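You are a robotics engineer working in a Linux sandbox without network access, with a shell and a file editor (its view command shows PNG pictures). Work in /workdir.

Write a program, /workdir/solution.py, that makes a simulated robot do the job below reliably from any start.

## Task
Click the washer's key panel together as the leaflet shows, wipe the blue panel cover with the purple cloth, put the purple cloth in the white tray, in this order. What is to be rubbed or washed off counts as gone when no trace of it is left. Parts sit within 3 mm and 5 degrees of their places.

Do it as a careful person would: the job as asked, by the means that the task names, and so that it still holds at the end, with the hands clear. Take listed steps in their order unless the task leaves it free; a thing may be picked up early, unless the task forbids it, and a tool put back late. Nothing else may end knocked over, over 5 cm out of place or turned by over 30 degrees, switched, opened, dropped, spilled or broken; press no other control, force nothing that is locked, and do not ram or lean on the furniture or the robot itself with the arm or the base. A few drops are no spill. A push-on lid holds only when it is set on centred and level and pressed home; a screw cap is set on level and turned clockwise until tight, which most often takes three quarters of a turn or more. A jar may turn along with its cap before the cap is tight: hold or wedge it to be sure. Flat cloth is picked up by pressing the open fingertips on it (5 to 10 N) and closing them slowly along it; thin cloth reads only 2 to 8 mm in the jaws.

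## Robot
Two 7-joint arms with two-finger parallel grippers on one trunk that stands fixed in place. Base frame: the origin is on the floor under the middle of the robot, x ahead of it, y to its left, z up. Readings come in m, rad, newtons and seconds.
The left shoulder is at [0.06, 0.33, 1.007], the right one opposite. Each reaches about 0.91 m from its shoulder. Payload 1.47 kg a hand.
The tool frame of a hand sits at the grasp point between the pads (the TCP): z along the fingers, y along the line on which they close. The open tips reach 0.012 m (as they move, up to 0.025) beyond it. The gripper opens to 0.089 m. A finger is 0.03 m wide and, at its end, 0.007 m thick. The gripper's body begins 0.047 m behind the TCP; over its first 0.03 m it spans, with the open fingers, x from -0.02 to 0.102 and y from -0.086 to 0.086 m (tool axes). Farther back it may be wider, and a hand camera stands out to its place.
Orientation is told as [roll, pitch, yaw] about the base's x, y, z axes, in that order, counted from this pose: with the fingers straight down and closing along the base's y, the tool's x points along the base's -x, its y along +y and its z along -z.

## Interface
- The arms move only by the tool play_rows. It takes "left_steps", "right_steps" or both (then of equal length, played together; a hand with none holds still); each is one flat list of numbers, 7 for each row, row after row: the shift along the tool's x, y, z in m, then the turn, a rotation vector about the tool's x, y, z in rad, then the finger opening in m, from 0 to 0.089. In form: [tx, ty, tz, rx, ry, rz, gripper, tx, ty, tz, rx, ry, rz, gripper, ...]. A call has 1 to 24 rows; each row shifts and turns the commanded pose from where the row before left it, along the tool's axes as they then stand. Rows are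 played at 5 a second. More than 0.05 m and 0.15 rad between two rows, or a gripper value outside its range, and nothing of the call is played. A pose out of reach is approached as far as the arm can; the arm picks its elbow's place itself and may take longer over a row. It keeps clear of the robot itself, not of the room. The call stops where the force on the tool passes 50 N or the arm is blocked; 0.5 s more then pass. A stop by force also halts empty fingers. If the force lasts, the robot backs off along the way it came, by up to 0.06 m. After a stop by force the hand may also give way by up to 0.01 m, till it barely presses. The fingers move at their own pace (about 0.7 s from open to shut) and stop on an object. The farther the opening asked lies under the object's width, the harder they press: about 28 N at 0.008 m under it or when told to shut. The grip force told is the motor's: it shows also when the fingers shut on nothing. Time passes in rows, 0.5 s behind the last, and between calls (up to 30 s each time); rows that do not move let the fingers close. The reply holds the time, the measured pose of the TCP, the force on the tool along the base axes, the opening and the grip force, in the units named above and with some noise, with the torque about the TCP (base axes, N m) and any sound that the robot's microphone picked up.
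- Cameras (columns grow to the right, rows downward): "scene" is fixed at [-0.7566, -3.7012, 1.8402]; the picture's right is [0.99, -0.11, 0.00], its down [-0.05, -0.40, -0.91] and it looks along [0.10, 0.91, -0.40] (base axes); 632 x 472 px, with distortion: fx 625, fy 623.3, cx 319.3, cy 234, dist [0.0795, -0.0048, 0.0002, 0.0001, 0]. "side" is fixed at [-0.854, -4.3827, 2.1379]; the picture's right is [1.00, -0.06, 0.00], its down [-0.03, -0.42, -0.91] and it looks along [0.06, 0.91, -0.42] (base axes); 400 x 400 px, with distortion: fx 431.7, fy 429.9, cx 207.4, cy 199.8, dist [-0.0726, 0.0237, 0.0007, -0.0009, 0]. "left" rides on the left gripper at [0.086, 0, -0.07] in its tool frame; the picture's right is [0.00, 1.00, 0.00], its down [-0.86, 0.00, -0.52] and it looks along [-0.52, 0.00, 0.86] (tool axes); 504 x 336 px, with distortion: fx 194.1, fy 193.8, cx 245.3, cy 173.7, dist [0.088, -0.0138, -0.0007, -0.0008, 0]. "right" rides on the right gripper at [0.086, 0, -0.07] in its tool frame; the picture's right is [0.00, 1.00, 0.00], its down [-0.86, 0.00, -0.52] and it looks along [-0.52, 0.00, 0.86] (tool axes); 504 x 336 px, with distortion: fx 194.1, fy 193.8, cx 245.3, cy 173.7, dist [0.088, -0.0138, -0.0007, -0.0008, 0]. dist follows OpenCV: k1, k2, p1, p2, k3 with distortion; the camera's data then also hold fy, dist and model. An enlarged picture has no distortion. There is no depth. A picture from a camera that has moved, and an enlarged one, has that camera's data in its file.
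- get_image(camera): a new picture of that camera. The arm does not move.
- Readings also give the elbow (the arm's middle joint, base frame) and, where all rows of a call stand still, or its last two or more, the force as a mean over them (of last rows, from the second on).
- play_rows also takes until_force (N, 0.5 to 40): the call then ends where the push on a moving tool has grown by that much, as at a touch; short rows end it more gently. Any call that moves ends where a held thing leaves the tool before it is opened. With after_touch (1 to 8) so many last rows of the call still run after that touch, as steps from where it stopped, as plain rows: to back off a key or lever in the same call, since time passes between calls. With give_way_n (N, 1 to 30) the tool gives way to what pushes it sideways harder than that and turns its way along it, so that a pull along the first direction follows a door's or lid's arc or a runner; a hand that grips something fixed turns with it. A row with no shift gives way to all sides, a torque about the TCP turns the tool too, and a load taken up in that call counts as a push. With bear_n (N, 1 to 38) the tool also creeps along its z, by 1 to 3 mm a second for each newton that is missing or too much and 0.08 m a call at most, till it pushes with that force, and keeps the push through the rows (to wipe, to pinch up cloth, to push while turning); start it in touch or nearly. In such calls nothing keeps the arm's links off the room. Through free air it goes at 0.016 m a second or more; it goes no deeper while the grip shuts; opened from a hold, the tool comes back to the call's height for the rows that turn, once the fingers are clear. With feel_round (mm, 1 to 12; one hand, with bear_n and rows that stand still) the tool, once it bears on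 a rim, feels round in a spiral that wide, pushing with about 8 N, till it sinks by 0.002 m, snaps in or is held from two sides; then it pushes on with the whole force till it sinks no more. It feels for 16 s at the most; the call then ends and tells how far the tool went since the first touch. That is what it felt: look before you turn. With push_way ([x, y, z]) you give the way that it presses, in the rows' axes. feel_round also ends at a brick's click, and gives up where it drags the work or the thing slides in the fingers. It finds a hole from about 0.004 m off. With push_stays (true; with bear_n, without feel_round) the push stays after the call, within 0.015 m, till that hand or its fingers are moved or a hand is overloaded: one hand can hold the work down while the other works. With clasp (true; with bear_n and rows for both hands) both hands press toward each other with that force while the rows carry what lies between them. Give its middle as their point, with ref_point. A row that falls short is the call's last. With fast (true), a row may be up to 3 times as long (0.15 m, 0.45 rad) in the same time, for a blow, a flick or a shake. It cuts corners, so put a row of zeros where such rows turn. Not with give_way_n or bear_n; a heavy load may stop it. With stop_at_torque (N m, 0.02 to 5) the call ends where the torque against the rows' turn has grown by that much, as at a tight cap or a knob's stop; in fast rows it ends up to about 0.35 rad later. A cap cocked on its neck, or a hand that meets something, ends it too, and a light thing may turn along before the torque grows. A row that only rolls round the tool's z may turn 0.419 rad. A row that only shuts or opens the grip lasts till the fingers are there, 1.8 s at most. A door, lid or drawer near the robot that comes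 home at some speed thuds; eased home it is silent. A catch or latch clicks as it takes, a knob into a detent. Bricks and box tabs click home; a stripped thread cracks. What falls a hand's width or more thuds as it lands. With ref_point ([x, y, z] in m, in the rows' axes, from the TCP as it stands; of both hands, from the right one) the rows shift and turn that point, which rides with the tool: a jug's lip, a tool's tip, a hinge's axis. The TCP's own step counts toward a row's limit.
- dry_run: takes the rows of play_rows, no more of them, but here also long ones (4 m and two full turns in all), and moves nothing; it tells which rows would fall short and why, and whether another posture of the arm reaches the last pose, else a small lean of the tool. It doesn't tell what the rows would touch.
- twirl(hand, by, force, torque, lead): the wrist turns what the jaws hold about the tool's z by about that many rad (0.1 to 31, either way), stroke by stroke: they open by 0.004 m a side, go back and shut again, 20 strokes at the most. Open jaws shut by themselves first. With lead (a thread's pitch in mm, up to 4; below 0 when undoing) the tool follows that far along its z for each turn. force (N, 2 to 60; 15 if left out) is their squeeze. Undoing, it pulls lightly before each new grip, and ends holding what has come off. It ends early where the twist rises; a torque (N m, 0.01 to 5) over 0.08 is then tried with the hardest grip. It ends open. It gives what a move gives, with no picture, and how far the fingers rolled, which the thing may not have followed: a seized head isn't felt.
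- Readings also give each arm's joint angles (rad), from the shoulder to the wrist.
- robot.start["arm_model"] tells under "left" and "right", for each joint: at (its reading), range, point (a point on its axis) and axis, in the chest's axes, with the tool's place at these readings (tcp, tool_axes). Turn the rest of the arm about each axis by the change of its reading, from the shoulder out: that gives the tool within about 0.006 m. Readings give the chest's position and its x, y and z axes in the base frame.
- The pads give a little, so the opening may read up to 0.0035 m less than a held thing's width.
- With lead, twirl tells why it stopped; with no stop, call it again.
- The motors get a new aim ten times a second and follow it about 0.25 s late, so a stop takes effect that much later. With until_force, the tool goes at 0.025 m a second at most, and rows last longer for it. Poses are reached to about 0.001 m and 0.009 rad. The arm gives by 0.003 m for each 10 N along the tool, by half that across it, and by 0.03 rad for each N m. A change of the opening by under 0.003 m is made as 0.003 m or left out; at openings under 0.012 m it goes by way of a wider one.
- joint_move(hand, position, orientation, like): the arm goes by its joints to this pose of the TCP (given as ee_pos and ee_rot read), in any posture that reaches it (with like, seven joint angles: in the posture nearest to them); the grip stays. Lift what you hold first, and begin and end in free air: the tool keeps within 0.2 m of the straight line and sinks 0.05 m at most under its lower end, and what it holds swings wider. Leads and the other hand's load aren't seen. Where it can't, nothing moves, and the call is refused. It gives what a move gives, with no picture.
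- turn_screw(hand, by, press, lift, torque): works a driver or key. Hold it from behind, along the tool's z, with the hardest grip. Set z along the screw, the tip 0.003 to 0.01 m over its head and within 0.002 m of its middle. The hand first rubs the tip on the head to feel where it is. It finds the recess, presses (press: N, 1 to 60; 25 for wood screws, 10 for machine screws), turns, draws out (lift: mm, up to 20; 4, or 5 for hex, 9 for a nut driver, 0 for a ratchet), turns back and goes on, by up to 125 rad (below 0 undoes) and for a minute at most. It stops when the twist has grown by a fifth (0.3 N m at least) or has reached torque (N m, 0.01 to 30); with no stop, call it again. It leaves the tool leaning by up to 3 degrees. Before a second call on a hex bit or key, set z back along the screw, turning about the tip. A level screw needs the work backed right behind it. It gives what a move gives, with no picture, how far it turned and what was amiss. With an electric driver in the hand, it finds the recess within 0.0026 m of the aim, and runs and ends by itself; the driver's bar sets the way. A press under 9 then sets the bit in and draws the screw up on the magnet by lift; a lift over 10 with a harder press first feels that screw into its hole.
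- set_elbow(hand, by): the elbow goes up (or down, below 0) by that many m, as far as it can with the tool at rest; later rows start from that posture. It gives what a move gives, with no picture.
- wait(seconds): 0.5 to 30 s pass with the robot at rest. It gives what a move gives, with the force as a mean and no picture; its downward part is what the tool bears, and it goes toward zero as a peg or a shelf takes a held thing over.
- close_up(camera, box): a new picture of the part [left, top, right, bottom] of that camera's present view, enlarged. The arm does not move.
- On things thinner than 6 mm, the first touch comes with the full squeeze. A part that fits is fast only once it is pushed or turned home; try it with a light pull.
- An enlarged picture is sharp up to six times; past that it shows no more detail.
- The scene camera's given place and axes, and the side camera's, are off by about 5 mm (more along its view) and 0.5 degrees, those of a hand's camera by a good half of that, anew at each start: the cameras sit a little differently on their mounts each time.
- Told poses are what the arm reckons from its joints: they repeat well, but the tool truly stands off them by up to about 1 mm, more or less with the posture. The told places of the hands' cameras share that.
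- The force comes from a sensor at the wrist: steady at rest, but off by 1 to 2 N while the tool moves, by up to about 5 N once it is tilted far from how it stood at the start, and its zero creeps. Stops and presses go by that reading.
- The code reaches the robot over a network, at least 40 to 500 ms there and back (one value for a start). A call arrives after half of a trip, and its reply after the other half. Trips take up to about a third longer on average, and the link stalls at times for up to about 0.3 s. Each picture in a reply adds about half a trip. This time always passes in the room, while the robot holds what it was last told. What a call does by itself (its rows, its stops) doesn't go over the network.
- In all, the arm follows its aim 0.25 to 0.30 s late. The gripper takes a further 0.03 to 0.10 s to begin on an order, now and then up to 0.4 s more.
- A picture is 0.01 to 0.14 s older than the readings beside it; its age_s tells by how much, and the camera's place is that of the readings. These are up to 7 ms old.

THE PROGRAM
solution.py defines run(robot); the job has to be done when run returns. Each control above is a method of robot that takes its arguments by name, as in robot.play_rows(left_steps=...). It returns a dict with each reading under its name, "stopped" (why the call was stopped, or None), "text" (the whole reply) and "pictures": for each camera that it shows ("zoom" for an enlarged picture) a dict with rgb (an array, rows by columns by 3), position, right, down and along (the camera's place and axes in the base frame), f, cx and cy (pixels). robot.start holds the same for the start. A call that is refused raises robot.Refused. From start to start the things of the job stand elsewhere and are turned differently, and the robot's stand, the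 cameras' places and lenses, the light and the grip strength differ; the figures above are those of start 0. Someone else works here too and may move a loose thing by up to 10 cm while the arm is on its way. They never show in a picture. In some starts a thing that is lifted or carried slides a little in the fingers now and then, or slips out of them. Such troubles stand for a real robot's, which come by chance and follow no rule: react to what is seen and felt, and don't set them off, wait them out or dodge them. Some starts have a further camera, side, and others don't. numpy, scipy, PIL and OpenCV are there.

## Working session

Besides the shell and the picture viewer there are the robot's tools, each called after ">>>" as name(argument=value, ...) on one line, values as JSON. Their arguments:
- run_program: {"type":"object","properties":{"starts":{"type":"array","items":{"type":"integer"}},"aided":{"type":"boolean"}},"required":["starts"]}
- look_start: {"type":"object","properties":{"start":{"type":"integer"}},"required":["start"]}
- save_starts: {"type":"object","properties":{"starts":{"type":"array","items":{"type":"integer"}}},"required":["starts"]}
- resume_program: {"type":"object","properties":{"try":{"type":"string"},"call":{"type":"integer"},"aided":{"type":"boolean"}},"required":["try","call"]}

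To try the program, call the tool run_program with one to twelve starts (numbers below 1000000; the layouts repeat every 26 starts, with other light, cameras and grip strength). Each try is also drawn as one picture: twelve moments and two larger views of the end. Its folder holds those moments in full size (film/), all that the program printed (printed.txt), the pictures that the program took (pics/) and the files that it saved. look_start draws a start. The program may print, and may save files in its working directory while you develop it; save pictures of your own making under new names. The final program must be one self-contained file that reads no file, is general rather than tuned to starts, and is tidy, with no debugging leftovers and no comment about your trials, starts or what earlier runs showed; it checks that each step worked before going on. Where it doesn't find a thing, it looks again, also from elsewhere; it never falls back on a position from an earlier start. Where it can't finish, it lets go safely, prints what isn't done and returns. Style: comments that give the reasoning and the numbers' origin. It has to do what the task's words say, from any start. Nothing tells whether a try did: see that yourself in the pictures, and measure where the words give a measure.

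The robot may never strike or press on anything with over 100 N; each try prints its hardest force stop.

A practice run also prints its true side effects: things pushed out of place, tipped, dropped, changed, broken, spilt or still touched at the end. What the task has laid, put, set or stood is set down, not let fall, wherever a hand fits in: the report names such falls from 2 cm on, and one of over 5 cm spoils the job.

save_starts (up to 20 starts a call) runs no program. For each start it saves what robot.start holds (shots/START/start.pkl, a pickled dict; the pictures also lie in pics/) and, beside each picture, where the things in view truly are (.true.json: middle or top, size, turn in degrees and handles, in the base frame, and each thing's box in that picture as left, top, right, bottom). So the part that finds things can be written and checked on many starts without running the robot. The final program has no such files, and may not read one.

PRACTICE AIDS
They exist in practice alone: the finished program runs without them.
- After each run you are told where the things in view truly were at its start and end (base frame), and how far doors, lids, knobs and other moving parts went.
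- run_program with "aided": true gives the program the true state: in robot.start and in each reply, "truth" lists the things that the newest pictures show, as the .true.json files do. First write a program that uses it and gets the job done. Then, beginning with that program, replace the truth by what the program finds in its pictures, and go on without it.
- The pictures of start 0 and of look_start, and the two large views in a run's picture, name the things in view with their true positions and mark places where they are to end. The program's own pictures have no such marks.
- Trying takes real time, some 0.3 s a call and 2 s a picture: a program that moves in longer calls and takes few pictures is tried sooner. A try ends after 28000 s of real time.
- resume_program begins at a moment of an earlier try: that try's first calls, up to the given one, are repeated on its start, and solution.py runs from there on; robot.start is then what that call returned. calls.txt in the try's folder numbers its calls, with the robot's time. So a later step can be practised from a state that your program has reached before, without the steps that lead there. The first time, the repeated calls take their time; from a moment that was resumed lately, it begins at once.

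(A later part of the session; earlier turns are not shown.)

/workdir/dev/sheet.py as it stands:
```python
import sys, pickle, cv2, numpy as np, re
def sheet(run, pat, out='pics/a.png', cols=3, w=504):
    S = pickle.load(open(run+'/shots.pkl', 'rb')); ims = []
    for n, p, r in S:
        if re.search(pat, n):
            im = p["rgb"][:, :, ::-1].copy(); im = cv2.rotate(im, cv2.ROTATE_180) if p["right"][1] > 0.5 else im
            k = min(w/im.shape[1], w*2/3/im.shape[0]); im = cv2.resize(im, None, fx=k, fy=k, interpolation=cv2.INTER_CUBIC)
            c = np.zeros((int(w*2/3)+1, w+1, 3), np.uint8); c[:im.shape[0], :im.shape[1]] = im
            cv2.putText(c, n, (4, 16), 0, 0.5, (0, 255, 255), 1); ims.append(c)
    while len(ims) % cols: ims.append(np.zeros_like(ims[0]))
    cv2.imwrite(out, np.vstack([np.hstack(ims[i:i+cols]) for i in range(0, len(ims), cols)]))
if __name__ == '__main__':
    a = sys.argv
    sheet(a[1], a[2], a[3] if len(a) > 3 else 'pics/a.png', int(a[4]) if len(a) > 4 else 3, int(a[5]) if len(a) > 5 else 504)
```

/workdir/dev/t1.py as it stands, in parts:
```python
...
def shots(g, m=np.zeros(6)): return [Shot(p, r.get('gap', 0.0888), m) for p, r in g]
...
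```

>>> run_program(starts=[26,27], aided=true)

```text
start 26: the program ran to its end; ended at 29 s after 21 calls; force stops 0; side effects: none; picture: runs/017_start26/film.png
truly, at the start (base frame, m): green circuit board middle [0.65, 0.036, 0.747], turned -90.0 degrees; black display block middle [0.75, -0.283, 0.746], turned -55.0 degrees; blue panel cover middle [0.563, 0.092, 0.747], turned -85.0 degrees; silver key cap middle [0.556, -0.198, 0.75], turned -162.0 degrees; silver key cap middle [0.704, -0.192, 0.75], turned -167.0 degrees; silver key cap middle [0.62, -0.25, 0.75], turned -166.0 degrees; silver key cap middle [0.575, -0.249, 0.75], turned -175.0 degrees; red key cap middle [0.644, -0.185, 0.75], turned 168.0 degrees; green key cap middle [0.645, -0.314, 0.75], turned 165.0 degrees; purple cloth middle [0.62, 0.382, 0.743], its own corners [[0.53, 0.426, 0.742], [0.531, 0.425, 0.745], [0.71, 0.421, 0.745], [0.709, 0.424, 0.742]], 56% lying open; panel tray top [0.86, 0.385, 0.744], turned -90.0 degrees
truly, at the end (base frame, m): green circuit board middle [0.65, 0.036, 0.747], turned -90.0 degrees; black display block middle [0.75, -0.283, 0.746], turned -55.0 degrees; blue panel cover middle [0.563, 0.092, 0.747], turned -85.0 degrees; purple cloth middle [0.62, 0.382, 0.743], its own corners [[0.53, 0.426, 0.742], [0.531, 0.425, 0.745], [0.71, 0.421, 0.745], [0.709, 0.424, 0.742]], 56% lying open; panel tray top [0.86, 0.385, 0.744], turned -90.0 degrees; leaflet middle [0.967, -0.079, 0.873], turned -79.0 degrees; beige panel shell middle [0.76, 0.05, 0.764], turned -90.0 degrees; white tray middle [0.86, 0.385, 0.755], turned -90.0 degrees

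start 27: the program ran to its end; ended at 28 s after 21 calls; force stops 0; side effects: none; picture: runs/017_start27/film.png
truly, at the start (base frame, m): green circuit board middle [0.668, 0.113, 0.747], turned -87.0 degrees; black display block middle [0.76, -0.252, 0.746], turned -126.0 degrees; blue panel cover middle [0.572, 0.05, 0.747], turned -86.0 degrees; silver key cap middle [0.624, -0.27, 0.75], turned 175.0 degrees; silver key cap middle [0.661, -0.128, 0.75], turned 178.0 degrees; silver key cap middle [0.546, -0.228, 0.75], turned -179.0 degrees; silver key cap middle [0.671, -0.169, 0.75], turned -159.0 degrees; red key cap middle [0.649, -0.215, 0.75], turned 168.0 degrees; green key cap middle [0.558, -0.283, 0.75], turned 152.0 degrees; purple cloth middle [0.62, 0.382, 0.743], its own corners [[0.53, 0.426, 0.742], [0.531, 0.425, 0.745], [0.71, 0.421, 0.745], [0.709, 0.424, 0.742]], 56% lying open; panel tray top [0.86, 0.385, 0.744], turned -90.0 degrees; beige panel shell middle [0.76, 0.05, 0.764], turned -90.0 degrees
truly, at the end (base frame, m): green circuit board middle [0.668, 0.113, 0.747], turned -87.0 degrees; blue panel cover middle [0.572, 0.05, 0.747], turned -86.0 degrees; silver key cap middle [0.661, -0.128, 0.75], turned 178.0 degrees; purple cloth middle [0.62, 0.382, 0.743], its own corners [[0.53, 0.426, 0.742], [0.531, 0.425, 0.745], [0.71, 0.421, 0.745], [0.709, 0.424, 0.742]], 56% lying open; panel tray top [0.86, 0.385, 0.744], turned -90.0 degrees; beige panel shell middle [0.76, 0.05, 0.764], turned -90.0 degrees; leaflet middle [0.995, -0.064, 0.873], turned -101.0 degrees; white tray middle [0.86, 0.385, 0.755], turned -90.0 degrees
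```

```bash
cd /workdir; r=$(ls -d runs/* | tail -1); python3 dev/sheet.py $r '.' pics/a.png 3 504
```

```text
(no output)
```

View /workdir/pics/a.png

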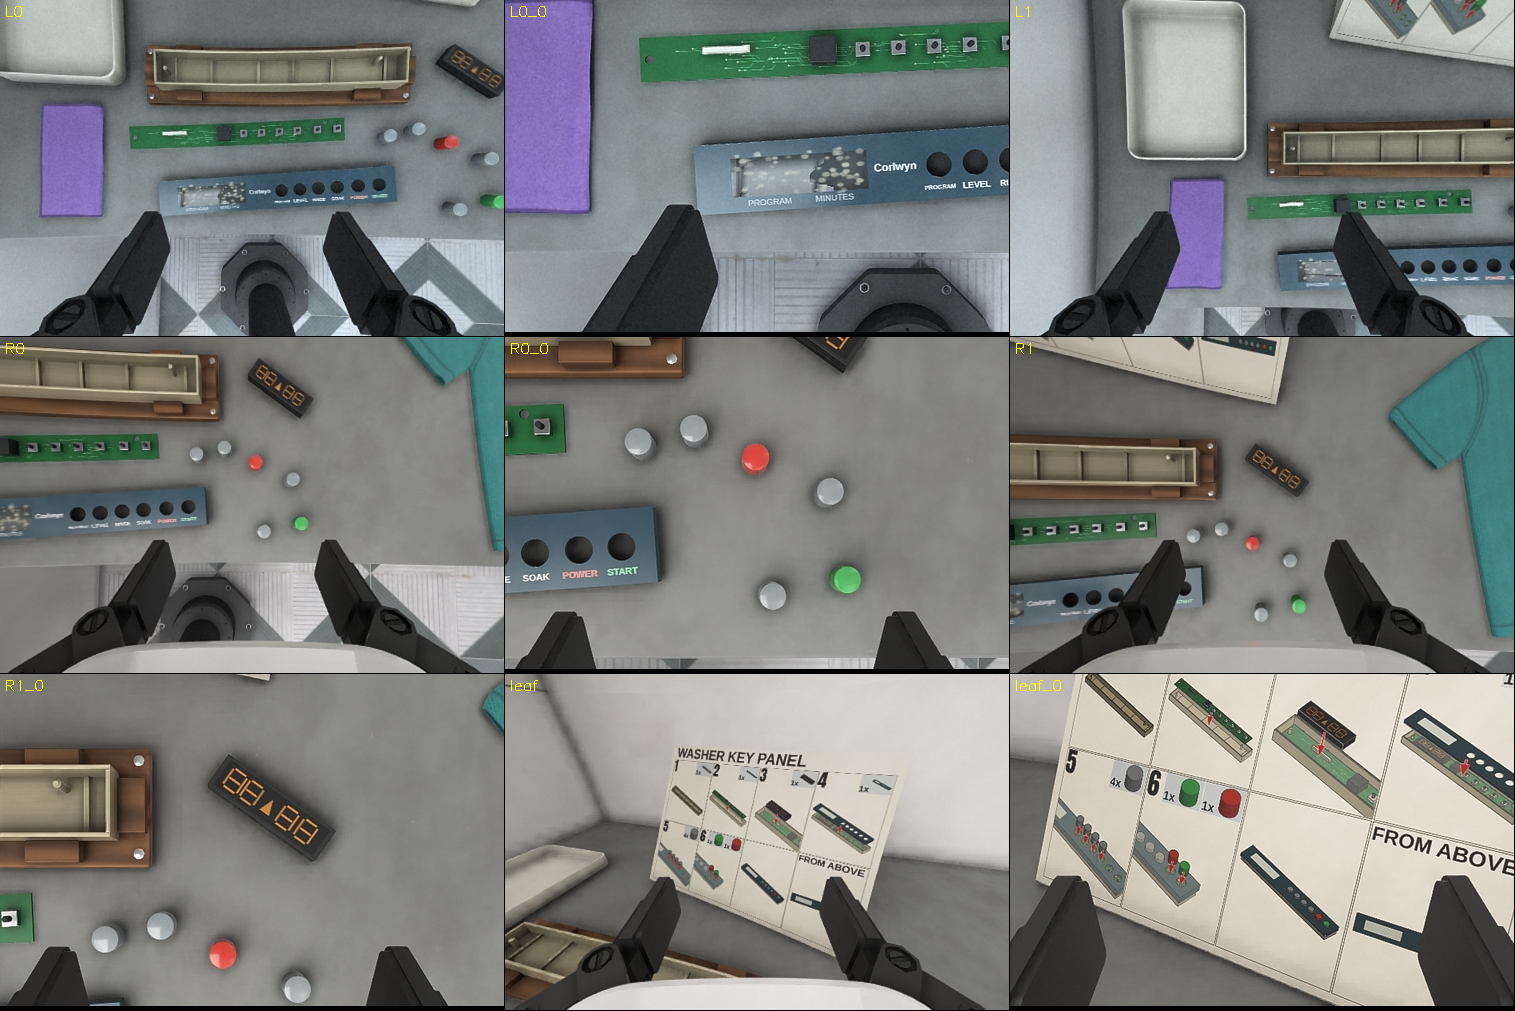

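>>> run_program(starts=[28,29,30,31,32,33,34,35,36,37], aided=true)

```text
start 28: the program ran to its end; ended at 26 s after 21 calls; force stops 0; side effects: none; picture: runs/018_start28/film.png
truly, at the start (base frame, m): green circuit board middle [0.658, 0.001, 0.747], turned -88.0 degrees; black display block middle [0.753, -0.304, 0.746], turned -58.0 degrees; blue panel cover middle [0.569, 0.02, 0.747], turned -95.0 degrees; silver key cap middle [0.539, -0.256, 0.75], turned 156.0 degrees; silver key cap middle [0.667, -0.215, 0.75], turned 176.0 degrees; silver key cap middle [0.617, -0.344, 0.75], turned 173.0 degrees; silver key cap middle [0.632, -0.257, 0.75], turned -160.0 degrees; red key cap middle [0.714, -0.188, 0.75], turned 161.0 degrees; green key cap middle [0.684, -0.294, 0.75], turned 178.0 degrees; purple cloth middle [0.62, 0.382, 0.743], its own corners [[0.53, 0.426, 0.742], [0.531, 0.425, 0.745], [0.71, 0.421, 0.745], [0.709, 0.424, 0.742]], 56% lying open; panel tray top [0.86, 0.385, 0.744], turned -90.0 degrees; teal t-shirt middle [0.771, -0.689, 0.742], its own corners (two of the hem, then the upper outer ends) [[0.565, -0.887, 0.742], [0.518, -0.557, 0.742], [0.85, -0.424, 0.743], [0.92, -0.923, 0.743]], the middle of its top edge [0.972, -0.661, 0.742], 100% lying open
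truly, at the end (base frame, m): green circuit board middle [0.658, 0.001, 0.747], turned -88.0 degrees; black display block middle [0.753, -0.304, 0.746], turned -58.0 degrees; blue panel cover middle [0.569, 0.02, 0.747], turned -95.0 degrees; purple cloth middle [0.62, 0.382, 0.743], its own corners [[0.53, 0.426, 0.742], [0.531, 0.425, 0.745], [0.71, 0.421, 0.745], [0.709, 0.424, 0.742]], 56% lying open; panel tray top [0.86, 0.385, 0.744], turned -90.0 degrees; beige panel shell middle [0.76, 0.05, 0.764], turned -90.0 degrees; leaflet middle [0.998, -0.054, 0.873], turned -92.0 degrees; white tray middle [0.86, 0.385, 0.755], turned -90.0 degrees

start 29: the program ran to its end; ended at 35 s after 21 calls; force stops 0; side effects: none; picture: runs/018_start29/film.png
truly, at the start (base frame, m): green circuit board middle [0.666, 0.073, 0.747], turned -90.0 degrees; black display block middle [0.77, -0.253, 0.746], turned -94.0 degrees; blue panel cover middle [0.58, 0.052, 0.747], turned -89.0 degrees; silver key cap middle [0.605, -0.253, 0.75], turned -168.0 degrees; silver key cap middle [0.666, -0.156, 0.75], turned -158.0 degrees; silver key cap middle [0.571, -0.328, 0.75], turned -163.0 degrees; silver key cap middle [0.644, -0.271, 0.75], turned -172.0 degrees; red key cap middle [0.699, -0.245, 0.75], turned 154.0 degrees; green key cap middle [0.607, -0.207, 0.75], turned -153.0 degrees; purple cloth middle [0.62, 0.382, 0.743], its own corners [[0.53, 0.426, 0.742], [0.531, 0.425, 0.745], [0.71, 0.421, 0.745], [0.709, 0.424, 0.742]], 56% lying open; panel tray top [0.86, 0.385, 0.744], turned -90.0 degrees; teal t-shirt middle [0.771, -0.689, 0.742], its own corners (two of the hem, then the upper outer ends) [[0.565, -0.887, 0.742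], [0.518, -0.557, 0.742], [0.85, -0.424, 0.743], [0.92, -0.923, 0.743]], the middle of its top edge [0.972, -0.661, 0.742], 100% lying open; beige panel shell middle [0.76, 0.05, 0.764], turned -90.0 degrees
truly, at the end (base frame, m): green circuit board middle [0.666, 0.073, 0.747], turned -90.0 degrees; black display block middle [0.77, -0.253, 0.746], turned -94.0 degrees; blue panel cover middle [0.58, 0.052, 0.747], turned -89.0 degrees; silver key cap middle [0.666, -0.156, 0.75], turned -158.0 degrees; purple cloth middle [0.62, 0.382, 0.743], its own corners [[0.53, 0.426, 0.742], [0.531, 0.425, 0.745], [0.71, 0.421, 0.745], [0.709, 0.424, 0.742]], 56% lying open; panel tray top [0.86, 0.385, 0.744], turned -90.0 degrees; leaflet middle [0.966, -0.067, 0.873], turned -79.0 degrees; beige panel shell middle [0.76, 0.05, 0.764], turned -90.0 degrees; white tray middle [0.86, 0.385, 0.755], turned -90.0 degrees

start 30: the program ran to its end; ended at 31 s after 21 calls; force stops 0; side effects: none; picture: runs/018_start30/film.png
truly, at the start (base frame, m): green circuit board middle [0.669, 0.061, 0.747], turned -91.0 degrees; black display block middle [0.744, -0.309, 0.746], turned -118.0 degrees; blue panel cover middle [0.592, 0.033, 0.747], turned -90.0 degrees; silver key cap middle [0.625, -0.264, 0.75], turned -147.0 degrees; silver key cap middle [0.649, -0.147, 0.75], turned 179.0 degrees; silver key cap middle [0.723, -0.192, 0.75], turned -179.0 degrees; silver key cap middle [0.649, -0.187, 0.75], turned 178.0 degrees; red key cap middle [0.568, -0.217, 0.75], turned -162.0 degrees; green key cap middle [0.769, -0.22, 0.75], turned 171.0 degrees; purple cloth middle [0.62, 0.382, 0.743], its own corners [[0.53, 0.426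, 0.742], [0.531, 0.425, 0.745], [0.71, 0.421, 0.745], [0.709, 0.424, 0.742]], 56% lying open; panel tray top [0.86, 0.385, 0.744], turned -90.0 degrees; teal t-shirt middle [0.771, -0.689, 0.742], its own corners (two of the hem, then the upper outer ends) [[0.565, -0.887, 0.742], [0.518, -0.557, 0.742], [0.85, -0.424, 0.743], [0.92, -0.923, 0.743]], the middle of its top edge [0.972, -0.661, 0.742], 100% lying open
truly, at the end (base frame, m): green circuit board middle [0.669, 0.061, 0.747], turned -91.0 degrees; blue panel cover middle [0.592, 0.033, 0.747], turned -90.0 degrees; silver key cap middle [0.649, -0.147, 0.75], turned 179.0 degrees; silver key cap middle [0.723, -0.192, 0.75], turned -179.0 degrees; silver key cap middle [0.649, -0.187, 0.75], turned 178.0 degrees; purple cloth middle [0.62, 0.382, 0.743], its own corners [[0.53, 0.426, 0.742], [0.531, 0.425, 0.745], [0.71, 0.421, 0.745], [0.709, 0.424, 0.742]], 56% lying open; panel tray top [0.86, 0.385, 0.744], turned -90.0 degrees; beige panel shell middle [0.76, 0.05, 0.764], turned -90.0 degrees; leaflet middle [1.006, 0.034, 0.873], turned -102.0 degrees; white tray middle [0.86, 0.385, 0.755], turned -90.0 degrees

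start 31: the program ran to its end; ended at 24 s after 21 calls; force stops 0; side effects: none; picture: runs/018_start31/film.png
truly, at the start (base frame, m): green circuit board middle [0.662, 0.09, 0.747], turned -85.0 degrees; black display block middle [0.772, -0.276, 0.746], turned -67.0 degrees; blue panel cover middle [0.578, 0.108, 0.747], turned -90.0 degrees; silver key cap middle [0.557, -0.249, 0.75], turned -180.0 degrees; silver key cap middle [0.673, -0.128, 0.75], turned 146.0 degrees; silver key cap middle [0.686, -0.192, 0.75], turned -180.0 degrees; silver key cap middle [0.641, -0.258, 0.75], turned 163.0 degrees; red key cap middle [0.543, -0.146, 0.75], turned -144.0 degrees; green key cap middle [0.65, -0.347, 0.75], turned -163.0 degrees; purple cloth middle [0.62, 0.382, 0.743], its own corners [[0.53, 0.426, 0.742], [0.531, 0.425, 0.745], [0.71, 0.421, 0.745], [0.709, 0.424, 0.742]], 56% lying open; panel tray top [0.86, 0.385, 0.744], turned -90.0 degrees; beige panel shell middle [0.76, 0.05, 0.764], turned -90.0 degrees
truly, at the end (base frame, m): green circuit board middle [0.662, 0.09, 0.747], turned -85.0 degrees; black display block middle [0.772, -0.276, 0.746], turned -67.0 degrees; blue panel cover middle [0.578, 0.108, 0.747], turned -90.0 degrees; silver key cap middle [0.673, -0.128, 0.75], turned 146.0 degrees; red key cap middle [0.543, -0.146, 0.75], turned -144.0 degrees; purple cloth middle [0.62, 0.382, 0.743], its own corners [[0.53, 0.426, 0.742], [0.531, 0.425, 0.745], [0.71, 0.421, 0.745], [0.709, 0.424, 0.742]], 56% lying open; panel tray top [0.86, 0.385, 0.744], turned -90.0 degrees; leaflet middle [0.945, -0.023, 0.873], turned -97.0 degrees; beige panel shell middle [0.76, 0.05, 0.764], turned -90.0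 degrees; white tray middle [0.86, 0.385, 0.755], turned -90.0 degrees

start 32: the program ran to its end; ended at 27 s after 21 calls; force stops 0; side effects: none; picture: runs/018_start32/film.png
truly, at the start (base frame, m): green circuit board middle [0.661, 0.023, 0.747], turned -93.0 degrees; black display block middle [0.746, -0.263, 0.746], turned -84.0 degrees; blue panel cover middle [0.581, 0.012, 0.747], turned -89.0 degrees; silver key cap middle [0.591, -0.247, 0.75], turned -163.0 degrees; silver key cap middle [0.68, -0.203, 0.75], turned 176.0 degrees; silver key cap middle [0.547, -0.309, 0.75], turned -164.0 degrees; silver key cap middle [0.678, -0.254, 0.75], turned -164.0 degrees; red key cap middle [0.595, -0.205, 0.75], turned 180.0 degrees; green key cap middle [0.668, -0.343, 0.75], turned -176.0 degrees; purple cloth middle [0.62, 0.382, 0.743], its own corners [[0.53, 0.426, 0.742], [0.531, 0.425, 0.745], [0.71, 0.421, 0.745], [0.709, 0.424, 0.742]], 56% lying open; panel tray top [0.86, 0.385, 0.744], turned -90.0 degrees; teal t-shirt middle [0.771, -0.689, 0.742], its own corners (two of the hem, then the upper outer ends) [[0.565, -0.887, 0.742], [0.518, -0.557, 0.742], [0.85, -0.424, 0.743], [0.92, -0.923, 0.743]], the middle of its top edge [0.972, -0.661, 0.742], 100% lying open
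truly, at the end (base frame, m): green circuit board middle [0.661, 0.023, 0.747], turned -93.0 degrees; blue panel cover middle [0.581, 0.012, 0.747], turned -89.0 degrees; purple cloth middle [0.62, 0.382, 0.743], its own corners [[0.53, 0.426, 0.742], [0.531, 0.425, 0.745], [0.71, 0.421, 0.745], [0.709, 0.424, 0.742]], 56% lying open; panel tray top [0.86, 0.385, 0.744], turned -90.0 degrees; beige panel shell middle [0.76, 0.05, 0.764], turned -90.0 degrees; leaflet middle [0.974, -0.015, 0.873], turned -111.0 degrees; white tray middle [0.86, 0.385, 0.755], turned -90.0 degrees

start 33: the program ran to its end; ended at 29 s after 21 calls; force stops 0; side effects: none; picture: runs/018_start33/film.png
truly, at the start (base frame, m): green circuit board middle [0.667, 0.047, 0.747], turned -93.0 degrees; black display block middle [0.74, -0.298, 0.746], turned -111.0 degrees; blue panel cover middle [0.583, 0.028, 0.747], turned -87.0 degrees; silver key cap middle [0.598, -0.243, 0.75], turned -171.0 degrees; silver key cap middle [0.66, -0.202, 0.75], turned 155.0 degrees; silver key cap middle [0.58, -0.308, 0.75], turned 158.0 degrees; silver key cap middle [0.541, -0.246, 0.75], turned 179.0 degrees; red key cap middle [0.708, -0.202, 0.75], turned -148.0 degrees; green key cap middle [0.651, -0.276, 0.75], turned -173.0 degrees; purple cloth middle [0.62, 0.382, 0.743], its own corners [[0.53, 0.426, 0.742], [0.531, 0.425, 0.745], [0.71, 0.421, 0.745], [0.709, 0.424, 0.742]], 56% lying open; panel tray top [0.86, 0.385, 0.744], turned -90.0 degrees
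truly, at the end (base frame, m): green circuit board middle [0.667, 0.047, 0.747], turned -93.0 degrees; blue panel cover middle [0.583, 0.028, 0.747], turned -87.0 degrees; silver key cap middle [0.541, -0.246, 0.75], turned 179.0 degrees; purple cloth middle [0.62, 0.382, 0.743], its own corners [[0.53, 0.426, 0.742], [0.531, 0.425, 0.745], [0.71, 0.421, 0.745], [0.709, 0.424, 0.742]], 56% lying open; panel tray top [0.86, 0.385, 0.744], turned -90.0 degrees; beige panel shell middle [0.76, 0.05, 0.764], turned -90.0 degrees; leaflet middle [0.967, -0.041, 0.873], turned -101.0 degrees; white tray middle [0.86, 0.385, 0.755], turned -90.0 degrees

start 34: the program ran to its end; ended at 31 s after 21 calls; force stops 0; side effects: none; picture: runs/018_start34/film.png
truly, at the start (base frame, m): green circuit board middle [0.673, 0.119, 0.747], turned -93.0 degrees; black display block middle [0.738, -0.255, 0.746], turned -102.0 degrees; blue panel cover middle [0.573, 0.039, 0.747], turned -89.0 degrees; silver key cap middle [0.545, -0.217, 0.75], turned 146.0 degrees; silver key cap middle [0.664, -0.125, 0.75], turned -170.0 degrees; silver key cap middle [0.589, -0.354, 0.75], turned 167.0 degrees; silver key cap middle [0.614, -0.25, 0.75], turned -152.0 degrees; red key cap middle [0.679, -0.225, 0.75], turned -179.0 degrees; green key cap middle [0.657, -0.317, 0.75], turned 155.0 degrees; purple cloth middle [0.62, 0.382, 0.743], its own corners [[0.53, 0.426, 0.742], [0.531, 0.425, 0.745], [0.71, 0.421, 0.745], [0.709, 0.424, 0.742]], 56% lying open; panel tray top [0.86, 0.385, 0.744], turned -90.0 degrees
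truly, at the end (base frame, m): green circuit board middle [0.673, 0.119, 0.747], turned -93.0 degrees; blue panel cover middle [0.573, 0.039, 0.747], turned -89.0 degrees; silver key cap middle [0.664, -0.125, 0.75], turned -170.0 degrees; purple cloth middle [0.62, 0.382, 0.743], its own corners [[0.53, 0.426, 0.742], [0.531, 0.425, 0.745], [0.71, 0.421, 0.745], [0.709, 0.424, 0.742]], 56% lying open; panel tray top [0.86, 0.385, 0.744], turned -90.0 degrees; leaflet middle [0.949, -0.073, 0.873], turned -99.0 degrees; beige panel shell middle [0.76, 0.05, 0.764], turned -90.0 degrees; white tray middle [0.86, 0.385, 0.755], turned -90.0 degrees

start 35: the program ran to its end; ended at 25 s after 21 calls; force stops 0; side effects: none; picture: runs/018_start35/film.png
truly, at the start (base frame, m): green circuit board middle [0.656, 0.07, 0.747], turned -94.0 degrees; black display block middle [0.78, -0.306, 0.746], turned -64.0 degrees; blue panel cover middle [0.576, 0.098, 0.747], turned -90.0 degrees; silver key cap middle [0.549, -0.208, 0.75], turned -153.0 degrees; silver key cap middle [0.693, -0.191, 0.75], turned -156.0 degrees; silver key cap middle [0.547, -0.275, 0.75], turned 164.0 degrees; silver key cap middle [0.61, -0.158, 0.75], turned 177.0 degrees; red key cap middle [0.606, -0.244, 0.75], turned 173.0 degrees; green key cap middle [0.625, -0.315, 0.75], turned 177.0 degrees; purple cloth middle [0.62, 0.382, 0.743], its own corners [[0.53, 0.426, 0.742], [0.531, 0.425, 0.745], [0.71, 0.421, 0.745], [0.709, 0.424, 0.742]], 56% lying open; panel tray top [0.86, 0.385, 0.744], turned -90.0 degrees; beige panel shell middle [0.76, 0.05, 0.764], turned -90.0 degrees
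truly, at the end (base frame, m): green circuit board middle [0.656, 0.07, 0.747], turned -94.0 degrees; black display block middle [0.78, -0.306, 0.746], turned -64.0 degrees; blue panel cover middle [0.576, 0.098, 0.747], turned -90.0 degrees; silver key cap middle [0.61, -0.158, 0.75], turned 177.0 degrees; purple cloth middle [0.62, 0.382, 0.743], its own corners [[0.53, 0.426, 0.742], [0.531, 0.425, 0.745], [0.71, 0.421, 0.745], [0.709, 0.424, 0.742]], 56% lying open; panel tray top [0.86, 0.385, 0.744], turned -90.0 degrees; beige panel shell middle [0.76, 0.05, 0.764], turned -90.0 degrees; leaflet middle [0.993, 0.025, 0.873], turned -81.0 degrees; white tray middle [0.86, 0.385, 0.755], turned -90.0 degrees

start 36: the program ran to its end; ended at 36 s after 21 calls; force stops 0; side effects: none; picture: runs/018_start36/film.png
truly, at the start (base frame, m): green circuit board middle [0.668, 0.043, 0.747], turned -90.0 degrees; black display block middle [0.773, -0.267, 0.746], turned -89.0 degrees; blue panel cover middle [0.567, 0.123, 0.747], turned -82.0 degrees; silver key cap middle [0.718, -0.223, 0.75], turned 145.0 degrees; silver key cap middle [0.585, -0.107, 0.75], turned 168.0 degrees; silver key cap middle [0.577, -0.313, 0.75], turned -150.0 degrees; silver key cap middle [0.711, -0.282, 0.75], turned 177.0 degrees; red key cap middle [0.606, -0.227, 0.75], turned -147.0 degrees; green key cap middle [0.64, -0.302, 0.75], turned -144.0 degrees; purple cloth middle [0.62, 0.382, 0.743], its own corners [[0.529, 0.426, 0.742], [0.531, 0.425, 0.745], [0.71, 0.421, 0.745], [0.708, 0.424, 0.742]], 56% lying open; panel tray top [0.86, 0.385, 0.744], turned -90.0 degrees; teal t-shirt middle [0.771, -0.689, 0.742], its own corners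 (two of the hem, then the upper outer ends) [[0.565, -0.886, 0.742], [0.519, -0.557, 0.742], [0.85, -0.423, 0.743], [0.92, -0.923, 0.743]], the middle of its top edge [0.972, -0.661, 0.742], 100% lying open
truly, at the end (base frame, m): green circuit board middle [0.668, 0.043, 0.747], turned -90.0 degrees; black display block middle [0.773, -0.267, 0.746], turned -89.0 degrees; blue panel cover middle [0.567, 0.123, 0.747], turned -82.0 degrees; silver key cap middle [0.585, -0.107, 0.75], turned 168.0 degrees; purple cloth middle [0.62, 0.382, 0.743], its own corners [[0.529, 0.426, 0.742], [0.531, 0.425, 0.745], [0.71, 0.421, 0.745], [0.708, 0.424, 0.742]], 56% lying open; panel tray top [0.86, 0.385, 0.744], turned -90.0 degrees; leaflet middle [0.954, -0.061, 0.873], turned -102.0 degrees; beige panel shell middle [0.76, 0.05, 0.764], turned -90.0 degrees; white tray middle [0.86, 0.385, 0.755], turned -90.0 degrees

start 37: the program ran to its end; ended at 28 s after 21 calls; force stops 0; side effects: none; picture: runs/018_start37/film.png
truly, at the start (base frame, m): green circuit board middle [0.651, 0.132, 0.747], turned -88.0 degrees; black display block middle [0.765, -0.233, 0.746], turned -96.0 degrees; blue panel cover middle [0.561, 0.012, 0.747], turned -87.0 degrees; silver key cap middle [0.711, -0.308, 0.75], turned 175.0 degrees; silver key cap middle [0.634, -0.19, 0.75], turned -154.0 degrees; silver key cap middle [0.702, -0.207, 0.75], turned 158.0 degrees; silver key cap middle [0.646, -0.146, 0.75], turned 175.0 degrees; red key cap middle [0.64, -0.241, 0.75], turned -170.0 degrees; green key cap middle [0.599, -0.29, 0.75], turned 149.0 degrees; purple cloth middle [0.62, 0.382, 0.743], its own corners [[0.53, 0.426,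 0.742], [0.531, 0.425, 0.745], [0.71, 0.421, 0.745], [0.709, 0.424, 0.742]], 56% lying open; panel tray top [0.86, 0.385, 0.744], turned -90.0 degrees; teal t-shirt middle [0.771, -0.689, 0.742], its own corners (two of the hem, then the upper outer ends) [[0.565, -0.887, 0.742], [0.518, -0.557, 0.742], [0.85, -0.424, 0.743], [0.92, -0.923, 0.743]], the middle of its top edge [0.972, -0.661, 0.742], 100% lying open
truly, at the end (base frame, m): green circuit board middle [0.651, 0.132, 0.747], turned -88.0 degrees; black display block middle [0.765, -0.233, 0.746], turned -96.0 degrees; blue panel cover middle [0.561, 0.012, 0.747], turned -87.0 degrees; silver key cap middle [0.646, -0.146, 0.75], turned 175.0 degrees; purple cloth middle [0.62, 0.382, 0.743], its own corners [[0.53, 0.426, 0.742], [0.531, 0.425, 0.745], [0.71, 0.421, 0.745], [0.709, 0.424, 0.742]], 56% lying open; panel tray top [0.86, 0.385, 0.744], turned -90.0 degrees; beige panel shell middle [0.76, 0.05, 0.764], turned -90.0 degrees; leaflet middle [1.0, -0.001, 0.873], turned -103.0 degrees; white tray middle [0.86, 0.385, 0.755], turned -90.0 degrees
```

```bash
cd /workdir; python3 - <<'EOF'
import pickle, cv2, glob, numpy as np
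rows = []
for r in sorted(glob.glob('runs/018_*')):
    S = {n: p for n, p, _ in pickle.load(open(r+'/shots.pkl', 'rb'))}
    rows.append(np.hstack([cv2.resize(S[n]['rgb'][:, :, ::-1], (300, 200), interpolation=cv2.INTER_AREA) for n in ('L0', 'R0_0', 'leaf_0')]))
cv2.imwrite('pics/a.png', np.hstack([np.vstack(rows[:5]), np.vstack(rows[5:])]))
EOF
```

```text
(no output)
```

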